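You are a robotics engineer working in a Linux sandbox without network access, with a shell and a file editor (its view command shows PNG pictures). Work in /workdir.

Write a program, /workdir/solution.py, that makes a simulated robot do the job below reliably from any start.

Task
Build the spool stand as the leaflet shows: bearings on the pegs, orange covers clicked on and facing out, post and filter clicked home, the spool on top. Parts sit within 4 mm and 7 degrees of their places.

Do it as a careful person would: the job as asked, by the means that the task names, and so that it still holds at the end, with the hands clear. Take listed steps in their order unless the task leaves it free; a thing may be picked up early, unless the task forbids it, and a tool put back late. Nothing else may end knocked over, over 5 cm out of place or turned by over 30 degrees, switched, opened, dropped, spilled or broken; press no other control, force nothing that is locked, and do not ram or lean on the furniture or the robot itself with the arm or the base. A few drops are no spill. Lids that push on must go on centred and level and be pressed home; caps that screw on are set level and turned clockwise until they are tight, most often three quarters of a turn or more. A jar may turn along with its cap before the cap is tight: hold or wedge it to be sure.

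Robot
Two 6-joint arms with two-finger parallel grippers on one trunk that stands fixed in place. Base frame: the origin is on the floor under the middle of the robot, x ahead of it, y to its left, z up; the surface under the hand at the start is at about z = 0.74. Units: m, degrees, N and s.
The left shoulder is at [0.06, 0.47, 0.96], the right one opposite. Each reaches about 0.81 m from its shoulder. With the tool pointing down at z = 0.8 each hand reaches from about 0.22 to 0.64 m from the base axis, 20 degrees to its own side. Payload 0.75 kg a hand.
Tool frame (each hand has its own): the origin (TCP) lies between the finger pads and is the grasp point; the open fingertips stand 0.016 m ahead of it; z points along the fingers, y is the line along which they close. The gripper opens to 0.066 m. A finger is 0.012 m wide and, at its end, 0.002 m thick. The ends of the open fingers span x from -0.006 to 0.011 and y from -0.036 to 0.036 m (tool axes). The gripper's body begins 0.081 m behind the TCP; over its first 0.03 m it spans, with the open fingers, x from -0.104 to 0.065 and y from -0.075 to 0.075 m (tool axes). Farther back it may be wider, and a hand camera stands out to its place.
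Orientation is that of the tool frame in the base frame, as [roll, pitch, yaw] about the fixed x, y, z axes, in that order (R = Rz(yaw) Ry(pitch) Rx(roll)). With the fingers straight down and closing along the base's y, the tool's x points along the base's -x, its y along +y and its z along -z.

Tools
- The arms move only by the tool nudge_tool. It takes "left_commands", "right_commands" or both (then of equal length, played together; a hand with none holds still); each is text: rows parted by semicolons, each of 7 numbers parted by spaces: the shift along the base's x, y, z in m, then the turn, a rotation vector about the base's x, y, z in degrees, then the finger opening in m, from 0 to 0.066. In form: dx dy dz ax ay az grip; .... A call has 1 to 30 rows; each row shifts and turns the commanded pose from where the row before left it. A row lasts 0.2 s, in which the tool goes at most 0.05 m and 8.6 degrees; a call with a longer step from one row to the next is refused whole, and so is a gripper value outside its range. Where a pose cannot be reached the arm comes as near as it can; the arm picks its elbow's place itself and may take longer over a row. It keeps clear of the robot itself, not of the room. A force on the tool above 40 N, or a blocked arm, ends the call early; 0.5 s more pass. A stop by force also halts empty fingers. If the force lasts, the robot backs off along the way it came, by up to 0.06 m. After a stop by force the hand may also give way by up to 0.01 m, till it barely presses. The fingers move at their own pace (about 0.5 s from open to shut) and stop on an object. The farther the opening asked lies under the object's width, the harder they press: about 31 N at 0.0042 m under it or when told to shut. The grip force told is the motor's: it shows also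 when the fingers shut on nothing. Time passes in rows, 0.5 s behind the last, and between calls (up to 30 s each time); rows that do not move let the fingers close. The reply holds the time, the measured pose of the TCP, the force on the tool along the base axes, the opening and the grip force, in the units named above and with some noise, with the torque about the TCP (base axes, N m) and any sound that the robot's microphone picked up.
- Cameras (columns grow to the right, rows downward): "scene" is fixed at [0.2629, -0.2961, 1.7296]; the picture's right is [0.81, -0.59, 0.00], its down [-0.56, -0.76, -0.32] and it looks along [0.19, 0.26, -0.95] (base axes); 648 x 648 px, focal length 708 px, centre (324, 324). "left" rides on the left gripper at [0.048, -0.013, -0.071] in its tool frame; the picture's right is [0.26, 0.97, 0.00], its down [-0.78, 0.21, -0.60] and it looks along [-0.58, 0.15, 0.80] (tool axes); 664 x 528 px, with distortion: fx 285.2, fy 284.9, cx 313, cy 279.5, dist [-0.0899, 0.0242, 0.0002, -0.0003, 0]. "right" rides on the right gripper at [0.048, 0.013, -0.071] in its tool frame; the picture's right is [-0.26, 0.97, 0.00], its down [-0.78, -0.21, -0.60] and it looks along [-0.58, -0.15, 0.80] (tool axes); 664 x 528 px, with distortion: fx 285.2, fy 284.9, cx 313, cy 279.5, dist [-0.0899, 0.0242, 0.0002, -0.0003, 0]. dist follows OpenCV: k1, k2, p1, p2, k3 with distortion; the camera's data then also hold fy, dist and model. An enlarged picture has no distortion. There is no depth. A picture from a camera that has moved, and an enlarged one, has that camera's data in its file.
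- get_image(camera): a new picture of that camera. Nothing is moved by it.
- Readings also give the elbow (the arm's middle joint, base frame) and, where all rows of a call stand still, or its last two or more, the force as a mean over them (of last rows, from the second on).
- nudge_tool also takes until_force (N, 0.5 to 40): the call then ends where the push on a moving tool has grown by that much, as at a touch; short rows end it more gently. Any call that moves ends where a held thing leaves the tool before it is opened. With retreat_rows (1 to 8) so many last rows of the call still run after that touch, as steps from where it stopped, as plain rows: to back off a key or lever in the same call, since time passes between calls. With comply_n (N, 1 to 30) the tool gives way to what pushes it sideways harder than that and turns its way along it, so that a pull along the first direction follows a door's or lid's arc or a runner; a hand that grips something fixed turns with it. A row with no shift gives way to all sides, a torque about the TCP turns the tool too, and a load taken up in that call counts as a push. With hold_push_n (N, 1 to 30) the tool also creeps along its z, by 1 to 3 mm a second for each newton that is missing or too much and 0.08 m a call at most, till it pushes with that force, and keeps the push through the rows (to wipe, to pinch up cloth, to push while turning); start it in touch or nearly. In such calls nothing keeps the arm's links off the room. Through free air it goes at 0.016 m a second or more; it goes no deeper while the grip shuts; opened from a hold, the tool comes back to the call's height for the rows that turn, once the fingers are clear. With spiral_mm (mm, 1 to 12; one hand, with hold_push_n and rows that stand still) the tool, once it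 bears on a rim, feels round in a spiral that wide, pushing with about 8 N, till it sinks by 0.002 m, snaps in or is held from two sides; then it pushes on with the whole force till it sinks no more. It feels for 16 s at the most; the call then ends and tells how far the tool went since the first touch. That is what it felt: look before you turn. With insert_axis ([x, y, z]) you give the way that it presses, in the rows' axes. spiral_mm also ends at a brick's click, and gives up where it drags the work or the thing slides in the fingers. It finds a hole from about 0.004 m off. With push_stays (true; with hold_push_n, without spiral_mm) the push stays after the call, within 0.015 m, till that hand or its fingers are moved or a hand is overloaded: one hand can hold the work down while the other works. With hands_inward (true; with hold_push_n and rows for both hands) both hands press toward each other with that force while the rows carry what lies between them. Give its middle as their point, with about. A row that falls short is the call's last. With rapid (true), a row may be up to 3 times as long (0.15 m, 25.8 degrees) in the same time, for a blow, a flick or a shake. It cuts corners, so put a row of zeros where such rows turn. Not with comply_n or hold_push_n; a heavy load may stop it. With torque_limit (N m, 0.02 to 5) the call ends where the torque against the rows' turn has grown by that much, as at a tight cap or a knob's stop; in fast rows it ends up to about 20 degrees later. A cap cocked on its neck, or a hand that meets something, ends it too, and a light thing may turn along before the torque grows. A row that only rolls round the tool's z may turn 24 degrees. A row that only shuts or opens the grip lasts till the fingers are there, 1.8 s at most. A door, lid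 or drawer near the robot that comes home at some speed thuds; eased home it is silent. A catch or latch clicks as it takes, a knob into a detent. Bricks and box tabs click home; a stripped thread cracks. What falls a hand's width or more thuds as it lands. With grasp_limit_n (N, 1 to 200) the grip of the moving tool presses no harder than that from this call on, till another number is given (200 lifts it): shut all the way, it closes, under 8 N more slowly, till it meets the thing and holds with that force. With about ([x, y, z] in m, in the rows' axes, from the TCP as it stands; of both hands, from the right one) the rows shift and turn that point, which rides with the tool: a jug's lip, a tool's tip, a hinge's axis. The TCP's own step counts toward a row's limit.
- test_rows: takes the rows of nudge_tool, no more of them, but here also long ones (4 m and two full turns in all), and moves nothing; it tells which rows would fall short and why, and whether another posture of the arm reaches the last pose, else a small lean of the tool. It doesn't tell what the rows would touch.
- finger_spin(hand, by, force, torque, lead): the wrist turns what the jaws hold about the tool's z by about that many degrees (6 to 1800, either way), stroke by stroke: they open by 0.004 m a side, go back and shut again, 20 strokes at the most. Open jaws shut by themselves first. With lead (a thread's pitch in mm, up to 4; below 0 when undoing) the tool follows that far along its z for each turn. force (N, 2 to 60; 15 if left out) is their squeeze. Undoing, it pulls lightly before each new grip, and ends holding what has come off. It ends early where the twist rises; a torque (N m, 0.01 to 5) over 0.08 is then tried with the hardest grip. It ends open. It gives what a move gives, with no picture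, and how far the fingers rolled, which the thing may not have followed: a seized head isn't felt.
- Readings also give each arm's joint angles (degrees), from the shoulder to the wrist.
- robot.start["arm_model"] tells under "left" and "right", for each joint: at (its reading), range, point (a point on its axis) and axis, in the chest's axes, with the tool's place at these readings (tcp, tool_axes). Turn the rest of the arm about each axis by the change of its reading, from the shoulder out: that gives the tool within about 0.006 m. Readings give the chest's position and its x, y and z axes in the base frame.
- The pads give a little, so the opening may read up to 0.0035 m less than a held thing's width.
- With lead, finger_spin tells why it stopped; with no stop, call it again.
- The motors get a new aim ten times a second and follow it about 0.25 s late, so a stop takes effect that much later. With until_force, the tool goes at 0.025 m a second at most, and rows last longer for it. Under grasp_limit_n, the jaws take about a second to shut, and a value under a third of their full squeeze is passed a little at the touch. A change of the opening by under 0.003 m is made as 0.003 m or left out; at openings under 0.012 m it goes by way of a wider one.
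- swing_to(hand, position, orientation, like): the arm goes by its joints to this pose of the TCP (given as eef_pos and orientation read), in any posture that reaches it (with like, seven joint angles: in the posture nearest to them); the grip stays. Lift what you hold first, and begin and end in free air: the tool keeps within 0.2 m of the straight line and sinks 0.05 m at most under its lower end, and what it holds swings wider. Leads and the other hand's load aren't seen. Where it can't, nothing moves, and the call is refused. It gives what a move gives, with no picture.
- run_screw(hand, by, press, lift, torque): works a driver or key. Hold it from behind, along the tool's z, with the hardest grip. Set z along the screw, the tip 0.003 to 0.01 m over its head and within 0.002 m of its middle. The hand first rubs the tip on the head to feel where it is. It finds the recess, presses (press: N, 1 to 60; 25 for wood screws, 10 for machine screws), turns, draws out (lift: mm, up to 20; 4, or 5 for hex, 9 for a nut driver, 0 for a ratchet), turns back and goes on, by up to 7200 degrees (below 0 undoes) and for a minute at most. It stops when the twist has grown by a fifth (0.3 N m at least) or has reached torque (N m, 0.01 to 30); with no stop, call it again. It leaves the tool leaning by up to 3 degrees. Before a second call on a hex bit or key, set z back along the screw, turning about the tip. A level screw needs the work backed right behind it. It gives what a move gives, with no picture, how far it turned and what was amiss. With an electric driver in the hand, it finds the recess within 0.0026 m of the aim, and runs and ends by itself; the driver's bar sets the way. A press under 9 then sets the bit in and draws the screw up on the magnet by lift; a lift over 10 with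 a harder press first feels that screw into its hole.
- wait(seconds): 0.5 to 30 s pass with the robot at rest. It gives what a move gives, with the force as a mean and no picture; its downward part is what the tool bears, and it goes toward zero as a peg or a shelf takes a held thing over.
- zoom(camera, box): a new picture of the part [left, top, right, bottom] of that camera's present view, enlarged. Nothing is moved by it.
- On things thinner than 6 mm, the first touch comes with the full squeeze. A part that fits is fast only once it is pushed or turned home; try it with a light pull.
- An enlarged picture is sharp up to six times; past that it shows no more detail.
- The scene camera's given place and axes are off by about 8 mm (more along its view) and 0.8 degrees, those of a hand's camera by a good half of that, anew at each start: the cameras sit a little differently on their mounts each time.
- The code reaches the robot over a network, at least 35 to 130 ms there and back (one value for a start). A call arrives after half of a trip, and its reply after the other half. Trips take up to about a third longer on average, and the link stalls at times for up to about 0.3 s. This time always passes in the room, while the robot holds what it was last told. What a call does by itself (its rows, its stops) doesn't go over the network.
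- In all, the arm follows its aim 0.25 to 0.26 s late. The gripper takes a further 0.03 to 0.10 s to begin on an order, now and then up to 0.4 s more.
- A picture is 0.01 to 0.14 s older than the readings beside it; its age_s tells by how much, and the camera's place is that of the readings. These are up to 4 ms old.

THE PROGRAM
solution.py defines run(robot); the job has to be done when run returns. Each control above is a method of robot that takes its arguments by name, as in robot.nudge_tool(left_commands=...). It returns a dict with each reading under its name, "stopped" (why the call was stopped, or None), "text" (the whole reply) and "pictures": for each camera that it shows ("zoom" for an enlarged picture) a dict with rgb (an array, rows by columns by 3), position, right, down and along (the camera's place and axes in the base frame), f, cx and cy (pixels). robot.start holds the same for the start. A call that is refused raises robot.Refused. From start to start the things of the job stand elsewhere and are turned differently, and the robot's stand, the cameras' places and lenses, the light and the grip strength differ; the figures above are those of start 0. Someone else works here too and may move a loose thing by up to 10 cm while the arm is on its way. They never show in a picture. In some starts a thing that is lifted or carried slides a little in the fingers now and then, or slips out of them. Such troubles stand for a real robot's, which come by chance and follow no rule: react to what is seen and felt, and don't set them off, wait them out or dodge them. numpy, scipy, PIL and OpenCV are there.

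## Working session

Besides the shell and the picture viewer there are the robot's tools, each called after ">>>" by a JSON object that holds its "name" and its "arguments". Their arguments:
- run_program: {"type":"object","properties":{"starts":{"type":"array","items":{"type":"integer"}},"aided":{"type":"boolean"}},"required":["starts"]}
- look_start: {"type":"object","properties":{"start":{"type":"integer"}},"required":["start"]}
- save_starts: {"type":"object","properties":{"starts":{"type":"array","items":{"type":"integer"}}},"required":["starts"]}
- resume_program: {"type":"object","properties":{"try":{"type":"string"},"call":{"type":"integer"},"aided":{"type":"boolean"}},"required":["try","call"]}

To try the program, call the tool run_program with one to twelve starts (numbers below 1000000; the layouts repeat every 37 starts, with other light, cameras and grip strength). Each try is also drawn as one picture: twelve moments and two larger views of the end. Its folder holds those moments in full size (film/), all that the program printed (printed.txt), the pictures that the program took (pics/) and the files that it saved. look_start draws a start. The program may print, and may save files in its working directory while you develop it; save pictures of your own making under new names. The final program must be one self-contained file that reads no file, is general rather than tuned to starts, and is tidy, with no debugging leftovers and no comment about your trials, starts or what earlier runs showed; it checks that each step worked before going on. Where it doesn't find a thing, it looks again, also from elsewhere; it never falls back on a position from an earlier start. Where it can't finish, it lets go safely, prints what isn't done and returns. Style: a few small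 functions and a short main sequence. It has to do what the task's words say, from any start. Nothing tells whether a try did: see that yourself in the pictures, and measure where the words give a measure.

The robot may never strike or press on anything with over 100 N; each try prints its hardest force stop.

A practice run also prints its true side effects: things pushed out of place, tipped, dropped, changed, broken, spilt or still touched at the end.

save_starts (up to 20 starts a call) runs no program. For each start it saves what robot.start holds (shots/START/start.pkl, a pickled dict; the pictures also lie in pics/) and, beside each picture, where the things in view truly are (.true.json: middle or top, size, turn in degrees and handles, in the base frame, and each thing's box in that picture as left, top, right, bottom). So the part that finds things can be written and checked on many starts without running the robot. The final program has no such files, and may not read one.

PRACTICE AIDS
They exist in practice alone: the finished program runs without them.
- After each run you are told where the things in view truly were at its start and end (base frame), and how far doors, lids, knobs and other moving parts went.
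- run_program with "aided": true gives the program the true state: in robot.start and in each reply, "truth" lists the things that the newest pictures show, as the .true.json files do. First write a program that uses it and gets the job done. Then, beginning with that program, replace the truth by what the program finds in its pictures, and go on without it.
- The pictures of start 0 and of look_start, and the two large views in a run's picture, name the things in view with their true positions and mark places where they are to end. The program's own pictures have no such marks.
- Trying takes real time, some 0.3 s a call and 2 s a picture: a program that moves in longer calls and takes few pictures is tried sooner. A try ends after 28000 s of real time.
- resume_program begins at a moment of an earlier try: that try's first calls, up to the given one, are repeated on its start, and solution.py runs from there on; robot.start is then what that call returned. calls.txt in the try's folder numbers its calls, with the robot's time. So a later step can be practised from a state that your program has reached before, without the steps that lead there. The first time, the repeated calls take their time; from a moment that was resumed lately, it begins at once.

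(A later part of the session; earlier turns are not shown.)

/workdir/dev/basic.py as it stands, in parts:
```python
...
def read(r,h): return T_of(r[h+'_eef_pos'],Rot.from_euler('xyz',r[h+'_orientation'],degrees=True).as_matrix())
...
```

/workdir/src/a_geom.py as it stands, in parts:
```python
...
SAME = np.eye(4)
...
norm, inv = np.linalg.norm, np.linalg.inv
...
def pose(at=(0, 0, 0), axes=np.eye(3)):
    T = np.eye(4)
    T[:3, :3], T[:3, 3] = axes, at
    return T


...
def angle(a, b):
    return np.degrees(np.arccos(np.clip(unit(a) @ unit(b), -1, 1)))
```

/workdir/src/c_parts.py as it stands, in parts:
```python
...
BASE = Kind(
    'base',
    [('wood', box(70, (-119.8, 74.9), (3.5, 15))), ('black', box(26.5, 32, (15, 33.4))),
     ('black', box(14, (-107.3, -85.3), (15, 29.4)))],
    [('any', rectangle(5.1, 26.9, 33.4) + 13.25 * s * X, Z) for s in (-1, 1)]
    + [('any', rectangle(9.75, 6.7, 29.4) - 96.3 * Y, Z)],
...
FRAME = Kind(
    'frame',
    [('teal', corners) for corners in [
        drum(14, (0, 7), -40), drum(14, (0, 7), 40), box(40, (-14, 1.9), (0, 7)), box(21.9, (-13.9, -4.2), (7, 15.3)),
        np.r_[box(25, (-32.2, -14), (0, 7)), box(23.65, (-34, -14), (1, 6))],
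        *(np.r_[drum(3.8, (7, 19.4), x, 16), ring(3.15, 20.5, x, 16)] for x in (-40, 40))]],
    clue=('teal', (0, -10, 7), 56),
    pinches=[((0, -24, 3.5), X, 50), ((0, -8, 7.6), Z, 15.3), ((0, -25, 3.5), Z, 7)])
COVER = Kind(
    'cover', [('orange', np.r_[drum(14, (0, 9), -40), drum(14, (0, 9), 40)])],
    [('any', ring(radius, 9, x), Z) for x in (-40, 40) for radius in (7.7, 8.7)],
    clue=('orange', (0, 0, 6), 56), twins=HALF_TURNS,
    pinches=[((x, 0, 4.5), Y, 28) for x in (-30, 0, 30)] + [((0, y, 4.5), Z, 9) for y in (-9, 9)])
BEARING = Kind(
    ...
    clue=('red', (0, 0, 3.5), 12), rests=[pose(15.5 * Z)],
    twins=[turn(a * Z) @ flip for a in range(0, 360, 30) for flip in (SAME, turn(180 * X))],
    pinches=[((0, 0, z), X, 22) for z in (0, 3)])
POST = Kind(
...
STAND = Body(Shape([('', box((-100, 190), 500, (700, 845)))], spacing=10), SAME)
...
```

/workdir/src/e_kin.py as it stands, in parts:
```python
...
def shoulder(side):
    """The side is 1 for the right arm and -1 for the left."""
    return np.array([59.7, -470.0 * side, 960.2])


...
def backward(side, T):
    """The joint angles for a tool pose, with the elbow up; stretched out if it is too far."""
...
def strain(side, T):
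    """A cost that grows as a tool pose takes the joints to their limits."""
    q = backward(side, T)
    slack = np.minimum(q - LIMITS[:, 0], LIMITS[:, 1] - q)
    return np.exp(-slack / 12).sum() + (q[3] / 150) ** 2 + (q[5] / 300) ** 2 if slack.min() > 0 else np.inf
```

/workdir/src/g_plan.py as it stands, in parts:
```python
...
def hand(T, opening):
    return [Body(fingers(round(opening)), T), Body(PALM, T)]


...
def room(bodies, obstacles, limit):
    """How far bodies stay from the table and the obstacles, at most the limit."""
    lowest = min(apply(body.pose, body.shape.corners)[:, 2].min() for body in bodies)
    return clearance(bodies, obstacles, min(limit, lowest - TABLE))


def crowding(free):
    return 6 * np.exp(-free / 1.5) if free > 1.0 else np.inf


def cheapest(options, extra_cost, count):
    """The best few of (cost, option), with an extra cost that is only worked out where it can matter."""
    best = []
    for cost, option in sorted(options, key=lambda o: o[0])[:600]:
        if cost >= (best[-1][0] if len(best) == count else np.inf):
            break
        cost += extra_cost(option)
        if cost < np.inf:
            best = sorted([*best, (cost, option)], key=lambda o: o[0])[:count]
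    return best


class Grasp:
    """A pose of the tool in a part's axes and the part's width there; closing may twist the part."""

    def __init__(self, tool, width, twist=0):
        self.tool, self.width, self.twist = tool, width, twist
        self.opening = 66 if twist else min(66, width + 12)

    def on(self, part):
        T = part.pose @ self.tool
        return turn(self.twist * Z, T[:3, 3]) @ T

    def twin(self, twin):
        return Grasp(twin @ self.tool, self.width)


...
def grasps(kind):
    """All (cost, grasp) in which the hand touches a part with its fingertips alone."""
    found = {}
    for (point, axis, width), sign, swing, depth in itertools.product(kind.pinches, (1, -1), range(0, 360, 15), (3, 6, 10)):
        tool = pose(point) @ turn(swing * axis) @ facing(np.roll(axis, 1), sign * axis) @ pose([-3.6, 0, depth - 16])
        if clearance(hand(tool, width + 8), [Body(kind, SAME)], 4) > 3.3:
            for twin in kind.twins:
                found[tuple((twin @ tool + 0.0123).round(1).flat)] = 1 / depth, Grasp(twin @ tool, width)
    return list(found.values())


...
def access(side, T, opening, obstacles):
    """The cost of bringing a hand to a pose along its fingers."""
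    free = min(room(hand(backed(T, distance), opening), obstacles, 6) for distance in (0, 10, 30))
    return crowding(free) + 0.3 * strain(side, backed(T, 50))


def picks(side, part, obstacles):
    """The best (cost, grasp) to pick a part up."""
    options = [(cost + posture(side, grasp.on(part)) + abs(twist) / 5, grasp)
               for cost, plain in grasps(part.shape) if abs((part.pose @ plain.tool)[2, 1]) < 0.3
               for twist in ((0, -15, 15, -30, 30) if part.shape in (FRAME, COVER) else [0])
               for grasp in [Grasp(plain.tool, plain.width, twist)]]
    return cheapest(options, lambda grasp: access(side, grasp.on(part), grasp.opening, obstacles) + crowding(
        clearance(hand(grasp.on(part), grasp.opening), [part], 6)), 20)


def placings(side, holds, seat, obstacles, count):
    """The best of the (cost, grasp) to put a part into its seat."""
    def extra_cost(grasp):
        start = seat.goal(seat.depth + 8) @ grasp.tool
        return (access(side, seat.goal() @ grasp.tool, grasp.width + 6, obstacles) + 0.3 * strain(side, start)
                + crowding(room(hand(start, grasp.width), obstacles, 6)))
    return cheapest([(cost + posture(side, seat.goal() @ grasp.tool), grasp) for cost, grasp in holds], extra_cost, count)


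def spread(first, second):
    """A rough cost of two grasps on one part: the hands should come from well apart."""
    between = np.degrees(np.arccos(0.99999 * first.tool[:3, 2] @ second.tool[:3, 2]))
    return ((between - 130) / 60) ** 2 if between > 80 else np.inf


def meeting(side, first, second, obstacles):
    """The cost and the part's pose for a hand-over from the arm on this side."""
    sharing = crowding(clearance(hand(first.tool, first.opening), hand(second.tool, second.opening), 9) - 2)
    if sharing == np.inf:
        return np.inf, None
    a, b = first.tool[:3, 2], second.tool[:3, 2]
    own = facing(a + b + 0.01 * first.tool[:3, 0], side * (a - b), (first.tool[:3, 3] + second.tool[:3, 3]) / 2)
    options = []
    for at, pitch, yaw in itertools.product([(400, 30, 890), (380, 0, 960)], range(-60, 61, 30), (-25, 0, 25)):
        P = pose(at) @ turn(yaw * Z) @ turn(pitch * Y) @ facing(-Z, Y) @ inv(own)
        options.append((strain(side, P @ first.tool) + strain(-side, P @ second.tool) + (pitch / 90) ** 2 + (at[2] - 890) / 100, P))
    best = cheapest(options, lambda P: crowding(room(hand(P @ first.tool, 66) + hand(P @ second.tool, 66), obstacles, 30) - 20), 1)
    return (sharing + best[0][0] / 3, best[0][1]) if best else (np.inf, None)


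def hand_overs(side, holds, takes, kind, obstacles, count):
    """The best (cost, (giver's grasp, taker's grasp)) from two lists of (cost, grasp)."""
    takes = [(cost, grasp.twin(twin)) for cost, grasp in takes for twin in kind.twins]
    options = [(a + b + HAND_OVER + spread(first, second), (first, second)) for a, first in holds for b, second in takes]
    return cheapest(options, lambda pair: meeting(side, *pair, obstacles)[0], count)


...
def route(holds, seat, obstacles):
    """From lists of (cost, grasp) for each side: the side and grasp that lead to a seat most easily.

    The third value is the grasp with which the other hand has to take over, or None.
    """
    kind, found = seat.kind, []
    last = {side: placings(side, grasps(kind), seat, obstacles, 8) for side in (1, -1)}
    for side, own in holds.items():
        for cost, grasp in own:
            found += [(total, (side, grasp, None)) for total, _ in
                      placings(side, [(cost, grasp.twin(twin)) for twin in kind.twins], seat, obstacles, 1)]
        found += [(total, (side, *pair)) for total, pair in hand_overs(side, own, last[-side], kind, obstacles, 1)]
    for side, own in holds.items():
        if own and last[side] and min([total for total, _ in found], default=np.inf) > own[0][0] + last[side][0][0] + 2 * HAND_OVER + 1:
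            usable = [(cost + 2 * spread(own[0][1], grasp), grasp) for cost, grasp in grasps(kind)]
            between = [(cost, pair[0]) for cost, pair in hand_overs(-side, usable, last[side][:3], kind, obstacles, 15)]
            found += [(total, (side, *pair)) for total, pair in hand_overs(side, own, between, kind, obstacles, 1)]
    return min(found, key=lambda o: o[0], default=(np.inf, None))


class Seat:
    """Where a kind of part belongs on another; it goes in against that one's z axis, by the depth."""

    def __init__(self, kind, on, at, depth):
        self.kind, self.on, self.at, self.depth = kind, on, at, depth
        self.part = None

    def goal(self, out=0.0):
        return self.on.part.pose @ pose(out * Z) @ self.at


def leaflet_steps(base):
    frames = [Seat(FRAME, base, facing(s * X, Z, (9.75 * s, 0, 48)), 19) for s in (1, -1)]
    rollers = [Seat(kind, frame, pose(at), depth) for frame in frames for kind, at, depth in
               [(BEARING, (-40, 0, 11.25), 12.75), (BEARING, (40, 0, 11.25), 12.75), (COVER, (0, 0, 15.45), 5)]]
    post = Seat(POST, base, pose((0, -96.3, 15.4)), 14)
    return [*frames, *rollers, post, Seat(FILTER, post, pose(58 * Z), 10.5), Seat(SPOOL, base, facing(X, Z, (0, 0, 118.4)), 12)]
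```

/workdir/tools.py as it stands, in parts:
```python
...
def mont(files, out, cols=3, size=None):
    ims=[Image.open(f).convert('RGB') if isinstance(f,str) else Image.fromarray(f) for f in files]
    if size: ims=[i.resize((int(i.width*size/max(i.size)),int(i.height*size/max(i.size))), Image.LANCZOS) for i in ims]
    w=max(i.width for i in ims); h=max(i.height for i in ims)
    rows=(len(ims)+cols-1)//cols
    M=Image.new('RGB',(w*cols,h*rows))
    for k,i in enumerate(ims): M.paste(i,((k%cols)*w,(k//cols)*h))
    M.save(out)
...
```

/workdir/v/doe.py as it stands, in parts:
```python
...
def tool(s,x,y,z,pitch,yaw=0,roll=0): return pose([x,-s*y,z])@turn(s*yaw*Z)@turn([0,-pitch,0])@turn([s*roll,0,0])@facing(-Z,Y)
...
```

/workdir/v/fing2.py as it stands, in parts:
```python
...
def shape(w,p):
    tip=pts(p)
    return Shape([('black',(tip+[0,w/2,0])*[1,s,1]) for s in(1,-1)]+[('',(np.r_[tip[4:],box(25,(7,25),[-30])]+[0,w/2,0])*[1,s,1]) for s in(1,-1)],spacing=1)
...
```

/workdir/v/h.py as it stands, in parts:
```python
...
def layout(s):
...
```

```bash
cd /workdir && sed -i 's/pinches=\[((0, -24, 3.5), X, 50)/pinches=[((0, -24, 5.5), X, 50)/' src/c_parts.py && cat > v/plan2.py <<'EOF'
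from h import *
s=int(sys.argv[1]); B=layout(s); base=Seat(BASE,None,SAME,0); base.part=[b for b in B if b.shape is BASE][0]; loose=[b for b in B if b is not base.part]
for i,seat in enumerate(leaflet_steps(base)):
    part=[b for b in loose if b.shape is seat.kind][0]; loose.remove(part); obs=[b for b in B if b is not part]+[STAND]
    if str(i) in sys.argv[2:]:
        print(seat.kind.name,part.pose[:3,3],seat.goal()[:3,3])
        for sd in (1,-1):
            for c,g in picks(sd,part,obs)[:5]: print(' pick',sd,'%.2f'%c,g.tool[:3,3],'z',g.tool[:3,2],'y',g.tool[:3,1],g.twist,backward(sd,g.on(part)))
            for c,g in placings(sd,grasps(seat.kind),seat,obs,8): print(' last',sd,'%.2f'%c,g.tool[:3,3],'z',g.tool[:3,2],'y',g.tool[:3,1],'x',g.tool[:3,0],backward(sd,seat.goal()@g.tool))
        print(route({sd:picks(sd,part,obs) for sd in (1,-1)},seat,obs))
    seat.part=part; part.pose=seat.goal()
EOF
python3 v/plan2.py 2 0 6 9
```

```text
frame [564.34 -42.59 740.  ] [ 490.53 -231.06  788.  ]
 last 1 1.22 [-3.6  5.   7.6] z [-0. -1.  0.] y [0. 0. 1.] x [ 1. -0.  0.] [29.67 40.93 80.13 -0.   58.95 22.67]
 last 1 2.03 [-0.11  5.49  7.6 ] z [-0.26 -0.97  0.  ] y [0. 0. 1.] x [ 0.97 -0.26  0.  ] [ 32.39  33.69  95.62 -10.49  37.55  32.98]
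 last 1 2.44 [-6.84  3.63  7.6 ] z [ 0.26 -0.97  0.  ] y [0. 0. 1.] x [0.97 0.26 0.  ] [27.46 51.71 60.7   5.25 81.72 19.06]
 last 1 2.45 [3.6 5.  7.6] z [-0. -1.  0.] y [ 0.  0. -1.] x [-1.  0.  0.] [  29.99   39.8    82.31   -0.     57.89 -157.01]
 last 1 2.74 [6.84 3.63 7.6 ] z [-0.26 -0.97  0.  ] y [ 0.  0. -1.] x [-0.97  0.26  0.  ] [  32.77   33.01   97.4   -10.9    36.52 -146.2 ]
 last 1 3.92 [0.11 5.49 7.6 ] z [ 0.26 -0.97  0.  ] y [ 0.  0. -1.] x [-0.97 -0.26  0.  ] [  27.72   50.09   63.53    5.33   80.49 -160.81]
 last 1 3.98 [3.38 5.06 7.6 ] z [-0.5  -0.87  0.  ] y [0. 0. 1.] x [ 0.87 -0.5   0.  ] [ 35.54  30.09 108.09 -43.69  20.23  67.1 ]
 last 1 4.20 [9.62 1.46 7.6 ] z [-0.5  -0.87  0.  ] y [ 0.  0. -1.] x [-0.87  0.5   0.  ] [  35.97   29.92  109.47  -46.3    19.57 -109.79]
(inf, None)
bearing [431.  -35.  755.5] [ 533.98 -256.7   788.  ]
 pick 1 0.87 [-0.77  0.44 13.59] z [-0.22  0.13 -0.97] y [-0.5  -0.87  0.  ] 0 [ 48.12  48.45  72.03   5.73  45.21 -19.4 ]
 pick 1 0.87 [-0.44  0.77 13.59] z [-0.13  0.22 -0.97] y [-0.87 -0.5   0.  ] 0 [51.01 48.5  71.93 -6.11 45.36 20.76]
 pick 1 0.99 [ 0.    0.89 13.59] z [ 0.    0.26 -0.97] y [-1.  0.  0.] 0 [ 53.39  51.29  66.29 -14.17  53.38  56.97]
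 pick 1 1.00 [-0.89  0.   13.59] z [-0.26  0.   -0.97] y [-0. -1.  0.] 0 [ 45.71  51.15  66.57  14.    53.   -55.83]
 pick 1 1.04 [-0.1   0.06 13.49] z [-0.22  0.13 -0.97] y [-0.5  -0.87  0.  ] 0 [ 48.1   48.33  72.3    5.75  45.06 -19.45]
 pick -1 1.50 [ 0.77  0.44 13.59] z [ 0.22  0.13 -0.97] y [-0.5   0.87  0.  ] 0 [53.47 60.61 47.46  0.78 56.94 -2.87]
 pick -1 1.51 [-0.94 -1.63 13.46] z [ 0.25  0.43 -0.87] y [-0.87  0.5   0.  ] 0 [ 58.71  53.74  65.66 -26.25  37.66  50.4 ]
 pick -1 1.60 [-1.88  0.   13.46] z [ 0.5  -0.   -0.87] y [0. 1. 0.] 0 [ 47.93  54.72  63.65  28.2   40.73 -56.26]
 pick -1 1.63 [ 0.1   0.06 16.49] z [ 0.22  0.13 -0.97] y [-0.5   0.87  0.  ] 0 [53.47 60.09 47.92  0.78 57.   -2.87]
 pick -1 1.64 [ 0.1   0.06 13.49] z [ 0.22  0.13 -0.97] y [-0.5   0.87  0.  ] 0 [53.47 60.39 47.93  0.78 56.7  -2.88]
(inf, None)
filter [ 401.31 -532.68  751.2 ] [ 587.3 -229.   813.4]
 pick 1 0.74 [-10.   0.  20.] z [1. 0. 0.] y [ 0. -1.  0.] 0 [ -7.62  23.08 123.94   0.    32.98  57.38]
 pick 1 0.82 [-11.63   0.    16.76] z [0.97 0.   0.26] y [ 0. -1.  0.] 0 [-14.83  27.58 116.36  15.8   46.9   38.25]
 pick 1 0.82 [-13.   0.  20.] z [1. 0. 0.] y [ 0. -1.  0.] 0 [ -7.62  22.57 123.93   0.    33.49  57.38]
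 pick 1 0.93 [-8.73  0.   17.53] z [0.97 0.   0.26] y [ 0. -1.  0.] 0 [-14.74  27.98 116.47  15.95  46.4   38.13]
 pick 1 0.94 [-10.    0.   27.2] z [ 1. -0. -0.] y [0. 1. 0.] 0 [  -6.57   22.66  124.8    -0.     32.53 -121.57]
 last 1 0.76 [-0.   -1.92 27.73] z [-0.   -0.26 -0.97] y [ 1. -0.  0.] x [ 0.    0.97 -0.26] [26.16 43.66 66.15 -5.87 56.13 21.84]
 last 1 0.82 [-0.   -0.89 31.59] z [-0.   -0.26 -0.97] y [ 1. -0.  0.] x [ 0.    0.97 -0.26] [26.2  43.16 66.32 -5.86 56.46 21.84]
 last 1 0.97 [-0.   -0.11 34.49] z [-0.   -0.26 -0.97] y [ 1. -0.  0.] x [ 0.    0.97 -0.26] [26.23 42.78 66.44 -5.85 56.72 21.84]
 last 1 1.16 [-0.   -0.12 28.  ] z [-0.   -0.5  -0.87] y [ 1. -0.  0.] x [ 0.    0.87 -0.5 ] [ 28.1   36.51  83.75 -19.34  32.93  34.89]
 last 1 1.22 [ 0.    1.88 31.46] z [-0.   -0.5  -0.87] y [ 1. -0.  0.] x [ 0.    0.87 -0.5 ] [ 28.19  35.85  84.22 -19.3   33.13  34.9 ]
 last 1 1.24 [-0.   -0.11 22.49] z [-0.   -0.26 -0.97] y [ 1. -0.  0.] x [ 0.    0.97 -0.26] [26.23 43.71 67.12 -5.96 55.11 22.04]
 last 1 1.35 [ 1.92 -0.   30.33] z [ 0.26 -0.   -0.97] y [0. 1. 0.] x [-0.97  0.   -0.26] [ 19.75  51.98  49.76  15.12  75.38 -80.72]
 last 1 1.37 [-5.03  0.   28.46] z [ 0.26  0.   -0.97] y [ 0. -1.  0.] x [0.97 0.   0.26] [19.06 51.66 50.74 15.2  74.92 98.43]
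(inf, None)
```

```bash
cd /workdir && python3 - <<'EOF'
s=open('src/g_plan.py').read()
s=s.replace("range(0, 360, 15), (3, 6, 10))","range(0, 360, 15), (1, 3, 7))").replace("= 1 / depth, Grasp","= 1.5 / (depth + 1), Grasp")
s=s.replace("[part], 6)), 20)","[part], 6)), 120)")
s=s.replace("""        start = seat.goal(seat.depth + 8) @ grasp.tool
        return (access(side, seat.goal() @ grasp.tool, grasp.width + 6, obstacles) + 0.3 * strain(side, start)
                + crowding(room(hand(start, grasp.width), obstacles, 6)))
""","""        start, end = (seat.goal(out) @ grasp.tool for out in (seat.depth + 8, 0))
        return (access(side, end, grasp.width + 6, obstacles) + 0.3 * strain(side, start)
                + crowding(room(hand(start, grasp.width) + hand(end, grasp.width), obstacles, 6)))
""")
s=s.replace("hand_overs(side, own, last[-side]","hand_overs(side, own[:30], last[-side]").replace("hand_overs(side, own, between","hand_overs(side, own[:30], between")
s=s.replace("11.25), 12.75)","12.5), 11.5)")
s=s.replace("""        for cost, grasp in own:
            found += [(total, (side, grasp, None)) for total, _ in
                      placings(side, [(cost, grasp.twin(twin)) for twin in kind.twins], seat, obstacles, 1)]
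""","""        alike = {grasp.twin(twin): (cost, grasp) for cost, grasp in own for twin in kind.twins}
        found += [(total, (side, alike[best][1], None)) for total, best in
                  placings(side, [(cost, twin) for twin, (cost, _) in alike.items()], seat, obstacles, 1)]
""")
open('src/g_plan.py','w').write(s)
s=open('src/c_parts.py').read()
s=s.replace("for z in (0, 3)]","for z in (0.5, 4)]")
open('src/c_parts.py','w').write(s)
EOF
export OMP_NUM_THREADS=1 OPENBLAS_NUM_THREADS=1; time timeout 550 python3 v/plan.py 0 1 2 3 4 5 7 9 11 13 16 19
```

```text
frame 187 0.2s
cover 676 0.3s
bearing 3456 0.1s
post 288 0.1s
filter 432 0.2s
spool 78 0.1s
1 fra inf  1s | fra 6.8 Ltilt0>89>Rtilt0 0s | bea 5.6 Ltilt0>104>Rtilt15 5s | bea 5.6 Ltilt0>104>Rtilt15 5s | cov 7.7 Ltilt15>90>Rtilt0 1s | bea 7.3 Ltilt15>90>Rtilt0 5s | bea inf  2s | cov 6.3 Ltilt0>90>Rtilt15 1s | pos 2.1 Rtilt15tilt15 0s | fil 9.4 Rtilt0>90>L>138>Rtilt30 5s | spo 1.3 Rtilt15tilt15 0s
0 fra 7.3 Ltilt15>104>Rtilt0 1s | fra 6.5 Ltilt0>89>Rtilt0 0s | bea 5.6 Ltilt0>104>Rtilt15 4s | bea 5.6 Ltilt0>104>Rtilt15 5s | cov 6.0 Ltilt0>90>Rtilt15 2s | bea 7.2 Ltilt0>90>Rtilt0 6s | bea inf  3s | cov 7.8 Ltilt15>93>Rtilt15 1s | pos 2.0 Rtilt15tilt15 0s | fil 8.5 Rtilt15>100>L>133>Rtilt15 5s | spo 1.3 Rtilt15tilt15 0s
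3 fra inf  1s | fra 6.0 Ltilt15>104>Rtilt0 0s | bea 6.4 Ltilt30>102>Rtilt15 6s | bea 8.2 Ltilt45>110>Rtilt30 5s | cov inf  0s | bea inf  4s | bea inf  4s | cov 5.9 Ltilt0>90>Rtilt15 2s | pos 1.1 Rtilt0tilt0 0s | fil 4.9 Rtilt30tilt60 0s | spo 0.8 Rtilt0tilt0 0s
2 fra inf  0s | fra 6.0 Ltilt0>89>Rtilt0 0s | bea 6.0 Ltilt0>104>Rtilt15 6s | bea 5.5 Ltilt15>104>Rtilt15 7s | cov 8.2 Rtilt0>119>L>90>Rtilt0 4s | bea 5.7 Ltilt15>104>Rtilt15 7s | bea 7.7 Ltilt15>90>Rtilt0 6s | cov 5.9 Ltilt0>90>Rtilt0 2s | pos 1.7 Rtilt15tilt15 0s | fil inf  1s | spo 1.0 Rtilt0tilt0 0s
4 fra inf  0s | fra 6.0 Ltilt0>89>Rtilt0 0s | bea 5.4 Ltilt0>104>Rtilt15 6s | bea 5.5 Ltilt0>104>Rtilt15 8s | cov 17.1 Rtilt30 tw30>118>L>104>Rtilt0 4s | bea 5.5 Ltilt15>104>Rtilt15 7s | bea 6.1 Ltilt15>104>Rtilt15 6s | cov inf  1s | pos 1.7 Rtilt0tilt0 0s | fil inf  1s | spo 0.8 Rtilt0tilt0 0s
5 fra 6.4 Ltilt0>89>Rtilt0 0s | fra 6.0 Ltilt0>89>Rtilt0 0s | bea 6.9 Ltilt0>90>Rtilt0 6s | bea 7.3 Ltilt15>90>Rtilt0 5s | cov 7.1 Ltilt0>90>Rtilt15 2s | bea 8.1 Ltilt15>90>Rtilt0 5s | bea 6.4 Ltilt30>102>Rtilt33 7s | cov 5.8 Ltilt0>90>Rtilt15 1s | pos 1.0 Rtilt0tilt0 0s | fil inf  1s | spo 1.1 Rtilt15tilt15 0s
9 fra inf  0s | fra 6.1 Ltilt0>89>Rtilt0 1s | bea 5.8 Ltilt15>104>Rtilt15 6s | bea 9.0 Ltilt15>90>Rtilt0 5s | cov 6.8 Ltilt15>90>Rtilt0 2s | bea 7.8 Ltilt15>90>Rtilt0 6s | bea 7.1 Ltilt30>102>Rtilt33 6s | cov 6.0 Ltilt0>90>Rtilt15 2s | pos 0.9 Rtilt0tilt0 0s | fil 5.8 Rtilt30tilt60 0s | spo 1.0 Rtilt0tilt0 0s
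7 fra 7.1 Ltilt15>104>Rtilt0 1s | fra 5.7 Ltilt0>89>Rtilt0 0s | bea 5.6 Ltilt15>104>Rtilt15 7s | bea 6.3 Ltilt30>102>Rtilt15 6s | cov 8.2 Rtilt0>134>L>90>Rtilt0 4s | bea 7.4 Ltilt30>102>Rtilt15 8s | bea 9.6 Ltilt45>100>Rtilt15 7s | cov 7.6 Ltilt15>86>Rtilt15 2s | pos 1.3 Rtilt15tilt15 0s | fil 7.6 Rtilt15>100>L>134>Rtilt0 5s | spo 0.8 Rtilt0tilt0 0s
11 fra 5.7 Ltilt0>89>Rtilt0 0s | fra inf  0s | bea 5.9 Ltilt0>104>Rtilt15 6s | bea 5.5 Ltilt0>104>Rtilt33 7s | cov 6.0 Ltilt0>90>Rtilt15 3s | bea 5.8 Ltilt15>104>Rtilt15 8s | bea 5.9 Ltilt15>104>Rtilt15 7s | cov 5.8 Ltilt0>90>Rtilt0 2s | pos 1.2 Rtilt0tilt0 0s | fil inf  1s | spo 0.9 Rtilt0tilt0 0s
13 fra inf  0s | fra 5.8 Ltilt0>89>Rtilt0 0s | bea 5.7 Ltilt15>104>Rtilt33 6s | bea 7.8 Ltilt15>90>Rtilt0 6s | cov 6.4 Ltilt0>90>Rtilt15 3s | bea 6.4 Ltilt45tilt45 5s | bea 7.1 Ltilt30>102>Rtilt15 6s | cov 5.9 Ltilt0>90>Rtilt15 2s | pos 1.0 Rtilt0tilt0 0s | fil inf  1s | spo 1.1 Rtilt0tilt0 0s
16 fra inf  1s | fra inf  0s | bea 8.5 Ltilt45>100>Rtilt15 4s | bea 5.7 Rtilt45tilt52 3s | cov 8.1 Rtilt0>119>L>90>Rtilt0 3s | bea 6.2 Rtilt45tilt45 4s | bea inf  4s | cov 6.4 Ltilt0>90>Rtilt0 2s | pos 1.1 Rtilt0tilt0 0s | fil 4.2 Rtilt30tilt60 0s | spo 0.9 Rtilt0tilt0 0s
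19 fra 5.9 Ltilt0>89>Rtilt0 0s | fra inf  0s | bea 5.7 Ltilt15>104>Rtilt15 5s | bea inf  3s | cov 6.0 Ltilt0>90>Rtilt15 2s | bea 7.2 Ltilt15>90>Rtilt0 5s | bea 8.2 Ltilt15>90>Rtilt0 5s | cov 8.5 Rtilt0>134>L>90>Rtilt0 4s | pos 1.7 Rtilt15tilt15 0s | fil inf  1s | spo 1.0 Rtilt0tilt0 0s
real	3m4.422s
user	5m56.656s
sys	0m0.329s
```

```bash
cd /workdir && python3 - <<'EOF'
s=open('src/g_plan.py').read()
a=s.index('def cheapest'); b=s.index('class Grasp')
s=s[:a]+'''def cheapest(options, extra_cost, count, slack=0.0):
    """The best few of (cost, option), with an extra cost that is only worked out where it can matter."""
    best = []
    for cost, option in sorted(options, key=lambda o: o[0])[:3000]:
        if cost + slack >= (best[-1][0] if len(best) == count else np.inf):
            break
        cost += extra_cost(option)
        if cost < np.inf:
            best = sorted([*best, (cost, option)], key=lambda o: o[0])[:count]
    return best


'''+s[b:]
a=s.index('def hand_overs'); b=s.index('class Seat')
s=s[:a]+'''def hand_over_cost(side, holds, takes, obstacles, later=lambda grasp: 0.0):
    """The cost and the two grasps of the best hand-over between two lists of (cost, grasp)."""
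    between = np.degrees(np.arccos(0.99999 * np.inner(*([grasp.tool[:3, 2] for _, grasp in them] for them in (holds, takes)))))
    costs = np.add.outer([cost for cost, _ in holds], [cost for cost, _ in takes]) + 2 + ((between - 130) / 60) ** 2
    options = [(costs[i, j], (holds[i][1], takes[j][1])) for i, j in zip(*np.nonzero(between > 80))]

    def extra_cost(pair):
        cost = meeting(side, *pair, obstacles)[0]
        return cost + later(pair[1]) if cost < np.inf else cost
    return (cheapest(options, extra_cost, 1, 0.7) or [(np.inf, (None, None))])[0]


def route(holds, seat, obstacles):
    """From lists of (cost, grasp) for each side: the side and grasp that lead to a seat most easily.

    The third value is the grasp with which the other hand has to take over, or None.
    """
    kind, found = seat.kind, [(np.inf, None)]
    last = {side: [(cost, grasp.twin(twin)) for cost, grasp in placings(side, grasps(kind), seat, obstacles, 10)
                   for twin in kind.twins] for side in (1, -1)}
    holds = {side: own for side, own in holds.items() if own}
    for side, own in holds.items():
        alike = {grasp.twin(twin): (cost, grasp) for cost, grasp in own for twin in kind.twins}
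        for cost, best in placings(side, [(cost, twin) for twin, (cost, _) in alike.items()], seat, obstacles, 1):
            found.append((cost, (side, alike[best][1], None)))
        if last[-side]:
            cost, pair = hand_over_cost(side, own[:40], last[-side], obstacles)
            found.append((cost, (side, *pair)))
    for side, own in holds.items():
        if last[side] and min(cost for cost, _ in found) > (least := last[side][0][0] + 2.5) + own[0][0] + 4:
            cost, pair = hand_over_cost(side, own[:5], grasps(kind), obstacles, functools.cache(
                lambda grasp: hand_over_cost(-side, [(0, grasp)], last[side], obstacles)[0] - least))
            found.append((cost + least, (side, *pair)))
    return min(found, key=lambda o: o[0])


'''+s[b:]
a=s.index('def spread'); b=s.index('def meeting')
s=s[:a]+s[b:]
s=s.replace("(1, 3, 7))","(1, 3, 6))").replace("[part], 6)), 120)","[part], 6)), 120, 0.5)").replace("extra_cost, count)\n\n\ndef meeting","extra_cost, count, 0.3)\n\n\ndef meeting")
open('src/g_plan.py','w').write(s)
s=open('src/c_parts.py').read()
s=s.replace("for a in range(0, 360, 30) for flip","for a in range(0, 360, 15) for flip")
open('src/c_parts.py','w').write(s)
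EOF
export OMP_NUM_THREADS=1 OPENBLAS_NUM_THREADS=1; time timeout 570 python3 v/plan.py 0 1 2 3 4 16
```

```text
frame 203 0.2s
cover 676 0.2s
bearing 6912 0.2s
post 288 0.1s
filter 432 0.2s
spool 78 0.1s
1 fra 9.2 Rtilt0>90>L>149>Rtilt0 1s | fra 6.8 Ltilt0>89>Rtilt0 0s | bea 5.8 Ltilt0>119>Rtilt33 5s | bea 5.6 Ltilt0>104>Rtilt15 9s | cov 7.7 Ltilt15>90>Rtilt0 1s | bea 7.0 Ltilt15>89>Rtilt15 9s | bea 8.9 Ltilt15>89>Rtilt15 8s | cov 6.4 Ltilt0>90>Rtilt15 1s | pos 2.2 Rtilt15tilt15 0s | fil 8.7 Rtilt0>90>L>127>Rtilt30 1s | spo 1.4 Rtilt15tilt15 0s
0 fra 7.3 Ltilt15>104>Rtilt0 0s | fra 6.6 Ltilt0>89>Rtilt0 0s | bea 5.8 Ltilt0>119>Rtilt33 5s | bea 5.6 Ltilt0>104>Rtilt15 9s | cov 6.2 Ltilt0>90>Rtilt0 2s | bea 7.2 Ltilt15>90>Rtilt0 9s | bea 8.6 Ltilt15>90>Rtilt15 10s | cov 7.8 Ltilt15>93>Rtilt15 1s | pos 2.0 Rtilt15tilt15 0s | fil 7.6 Rtilt0>90>L>133>Rtilt15 1s | spo 1.3 Rtilt15tilt15 0s
2 fra inf  0s | fra 6.0 Ltilt0>89>Rtilt0 0s | bea 6.0 Ltilt0>104>Rtilt15 11s | bea 5.2 Ltilt15>104>Rtilt21 10s | cov 8.3 Rtilt0>134>L>90>Rtilt0 2s | bea 6.0 Ltilt15>108>Rtilt15 11s | bea 7.7 Ltilt15>90>Rtilt0 10s | cov 5.9 Ltilt0>90>Rtilt0 2s | pos 1.7 Rtilt15tilt15 0s | fil 8.0 Rtilt0>90>L>158>Rtilt15 3s | spo 1.1 Rtilt0tilt0 0s
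4 fra inf  0s | fra 6.0 Ltilt0>89>Rtilt0 0s | bea 5.7 Ltilt0>104>Rtilt21 8s | bea 5.5 Ltilt0>104>Rtilt15 12s | cov 17.3 Rtilt30 tw30>134>L>90>Rtilt0 2s | bea 5.2 Ltilt15>104>Rtilt21 10s | bea 6.4 Ltilt15>108>Rtilt15 11s | cov inf  1s | pos 1.7 Rtilt0tilt0 0s | fil 7.5 Rtilt0>90>L>158>Rtilt15 1s | spo 0.9 Rtilt0tilt0 0s
3 fra 10.0 Rtilt0>90>L>149>Rtilt0 2s | fra 6.0 Ltilt15>104>Rtilt0 0s | bea 6.4 Ltilt30>102>Rtilt15 11s | bea 7.8 Ltilt30>123>Rtilt33 9s | cov inf  0s | bea 8.6 Rtilt15>143>L>102>Rtilt15 46s | bea 8.1 Rtilt15>143>L>102>Rtilt21 49s | cov 5.9 Ltilt0>90>Rtilt0 2s | pos 1.0 Rtilt0tilt0 0s | fil 4.9 Rtilt30tilt60 0s | spo 0.8 Rtilt0tilt0 0s
16 fra 8.9 Rtilt0>90>L>149>Rtilt0 1s | fra inf  0s | bea 7.7 Rtilt45tilt46 7s | bea 5.6 Rtilt45tilt46 7s | cov 8.1 Rtilt0>119>L>90>Rtilt0 2s | bea 9.1 Rtilt15>143>L>102>Rtilt15 34s | bea 8.7 Rtilt15>129>L>110>Rtilt33 15s | cov 6.4 Ltilt0>90>Rtilt0 2s | pos 1.1 Rtilt0tilt0 0s | fil 4.2 Rtilt30tilt60 0s | spo 0.9 Rtilt0tilt0 0s
real	3m23.643s
user	6m0.020s
sys	0m0.242s
```

```bash
cd /workdir && python3 - <<'EOF'
s=open('src/c_parts.py').read()
s=s.replace("pinches=[((0, -24, 5.5), X, 50), ","pinches=[((0, -24, 5.5), X, 50), ((0, -16, 5.5), Y, 36), ((-42, 0, 5.5), Y, 28), ((42, 0, 5.5), Y, 28),\n             ")
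s=s.replace("[((x, 0, 4.5), Y, 28) for x in (-30, 0, 30)]","[((x, 0, 6), Y, 28) for x in (-35, 0, 35)]")
open('src/c_parts.py','w').write(s)
EOF
cat > v/plan3.py <<'EOF'
from h import *
import multiprocessing as mp
def one(s):
    B=layout(s); o=[]
    for part in B:
        if part.shape not in (FRAME,COVER): continue
        obs=[b for b in B if b is not part]+[STAND]; r=[]
        for sd in (-1,1):
            p=picks(sd,part,obs); w=part.pose[:3,3]-shoulder(sd); rel=(np.degrees(np.arctan2(part.pose[1,0],part.pose[0,0])-np.arctan2(w[1],w[0]))+90)%180-90
            r.append((p[0][0] if p else 99,'d%d rel%d'%(norm(w[:2]),rel)+(' t%d tw%d w%d'%(angle(p[0][1].on(part)[:3,2],-Z),p[0][1].twist,p[0][1].width) if p else '')))
        if min(r)[0]>3.5: o.append('%s(%d,%d) L %.1f %s R %.1f %s'%(part.shape.name,*part.pose[:2,3],*r[0],*r[1]))
    print(s,' | '.join(o),flush=True)
with mp.Pool(2) as p: p.map(one,range(20),1)
EOF
export OMP_NUM_THREADS=1 OPENBLAS_NUM_THREADS=1; time python3 v/plan3.py
```

```text
1 
0 
2 frame(564,-42) L 5.9 d719 rel-29 t45 tw0 w28 R 9.8 d661 rel64 t30 tw-30 w28
3 cover(636,-58) L 99.0 d781 rel-44 R 11.3 d708 rel57 t45 tw-30 w28
4 cover(246,-159) L 99.0 d656 rel-10 R 9.3 d362 rel36 t30 tw30 w28 | cover(244,121) L 11.3 d394 rel-28 t45 tw-30 w28 R 99.0 d619 rel16
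5 
6 
7 
8 frame(565,84) L 4.5 d635 rel-62 t30 tw0 w28 R 99.0 d750 rel32
9 frame(645,147) L 7.2 d668 rel-57 t30 tw15 w28 R 99.0 d850 rel47
10 
11 
13 
12 cover(243,88) L 99.0 d423 rel-19 R 10.5 d587 rel24 t45 tw30 w28
15 
14 
16 
17 
18 
19 frame(264,280) L 5.9 d279 rel-42 t30 tw15 w28 R 99.0 d778 rel20
real	0m46.565s
user	1m29.957s
sys	0m0.340s
```

```bash
cd /workdir && cat > v/k.py <<'EOF'
from h import *
ims=[]
for s in (4,12):
    p=pickle.load(open(f'shots/{s}/start.pkl','rb'))['pictures']['scene']; ims.append((255*(p['rgb']/255.)**.6).astype(np.uint8))
mont(ims,'v/a.png',2)
EOF
python3 v/k.py
```

```text
(no output)
```

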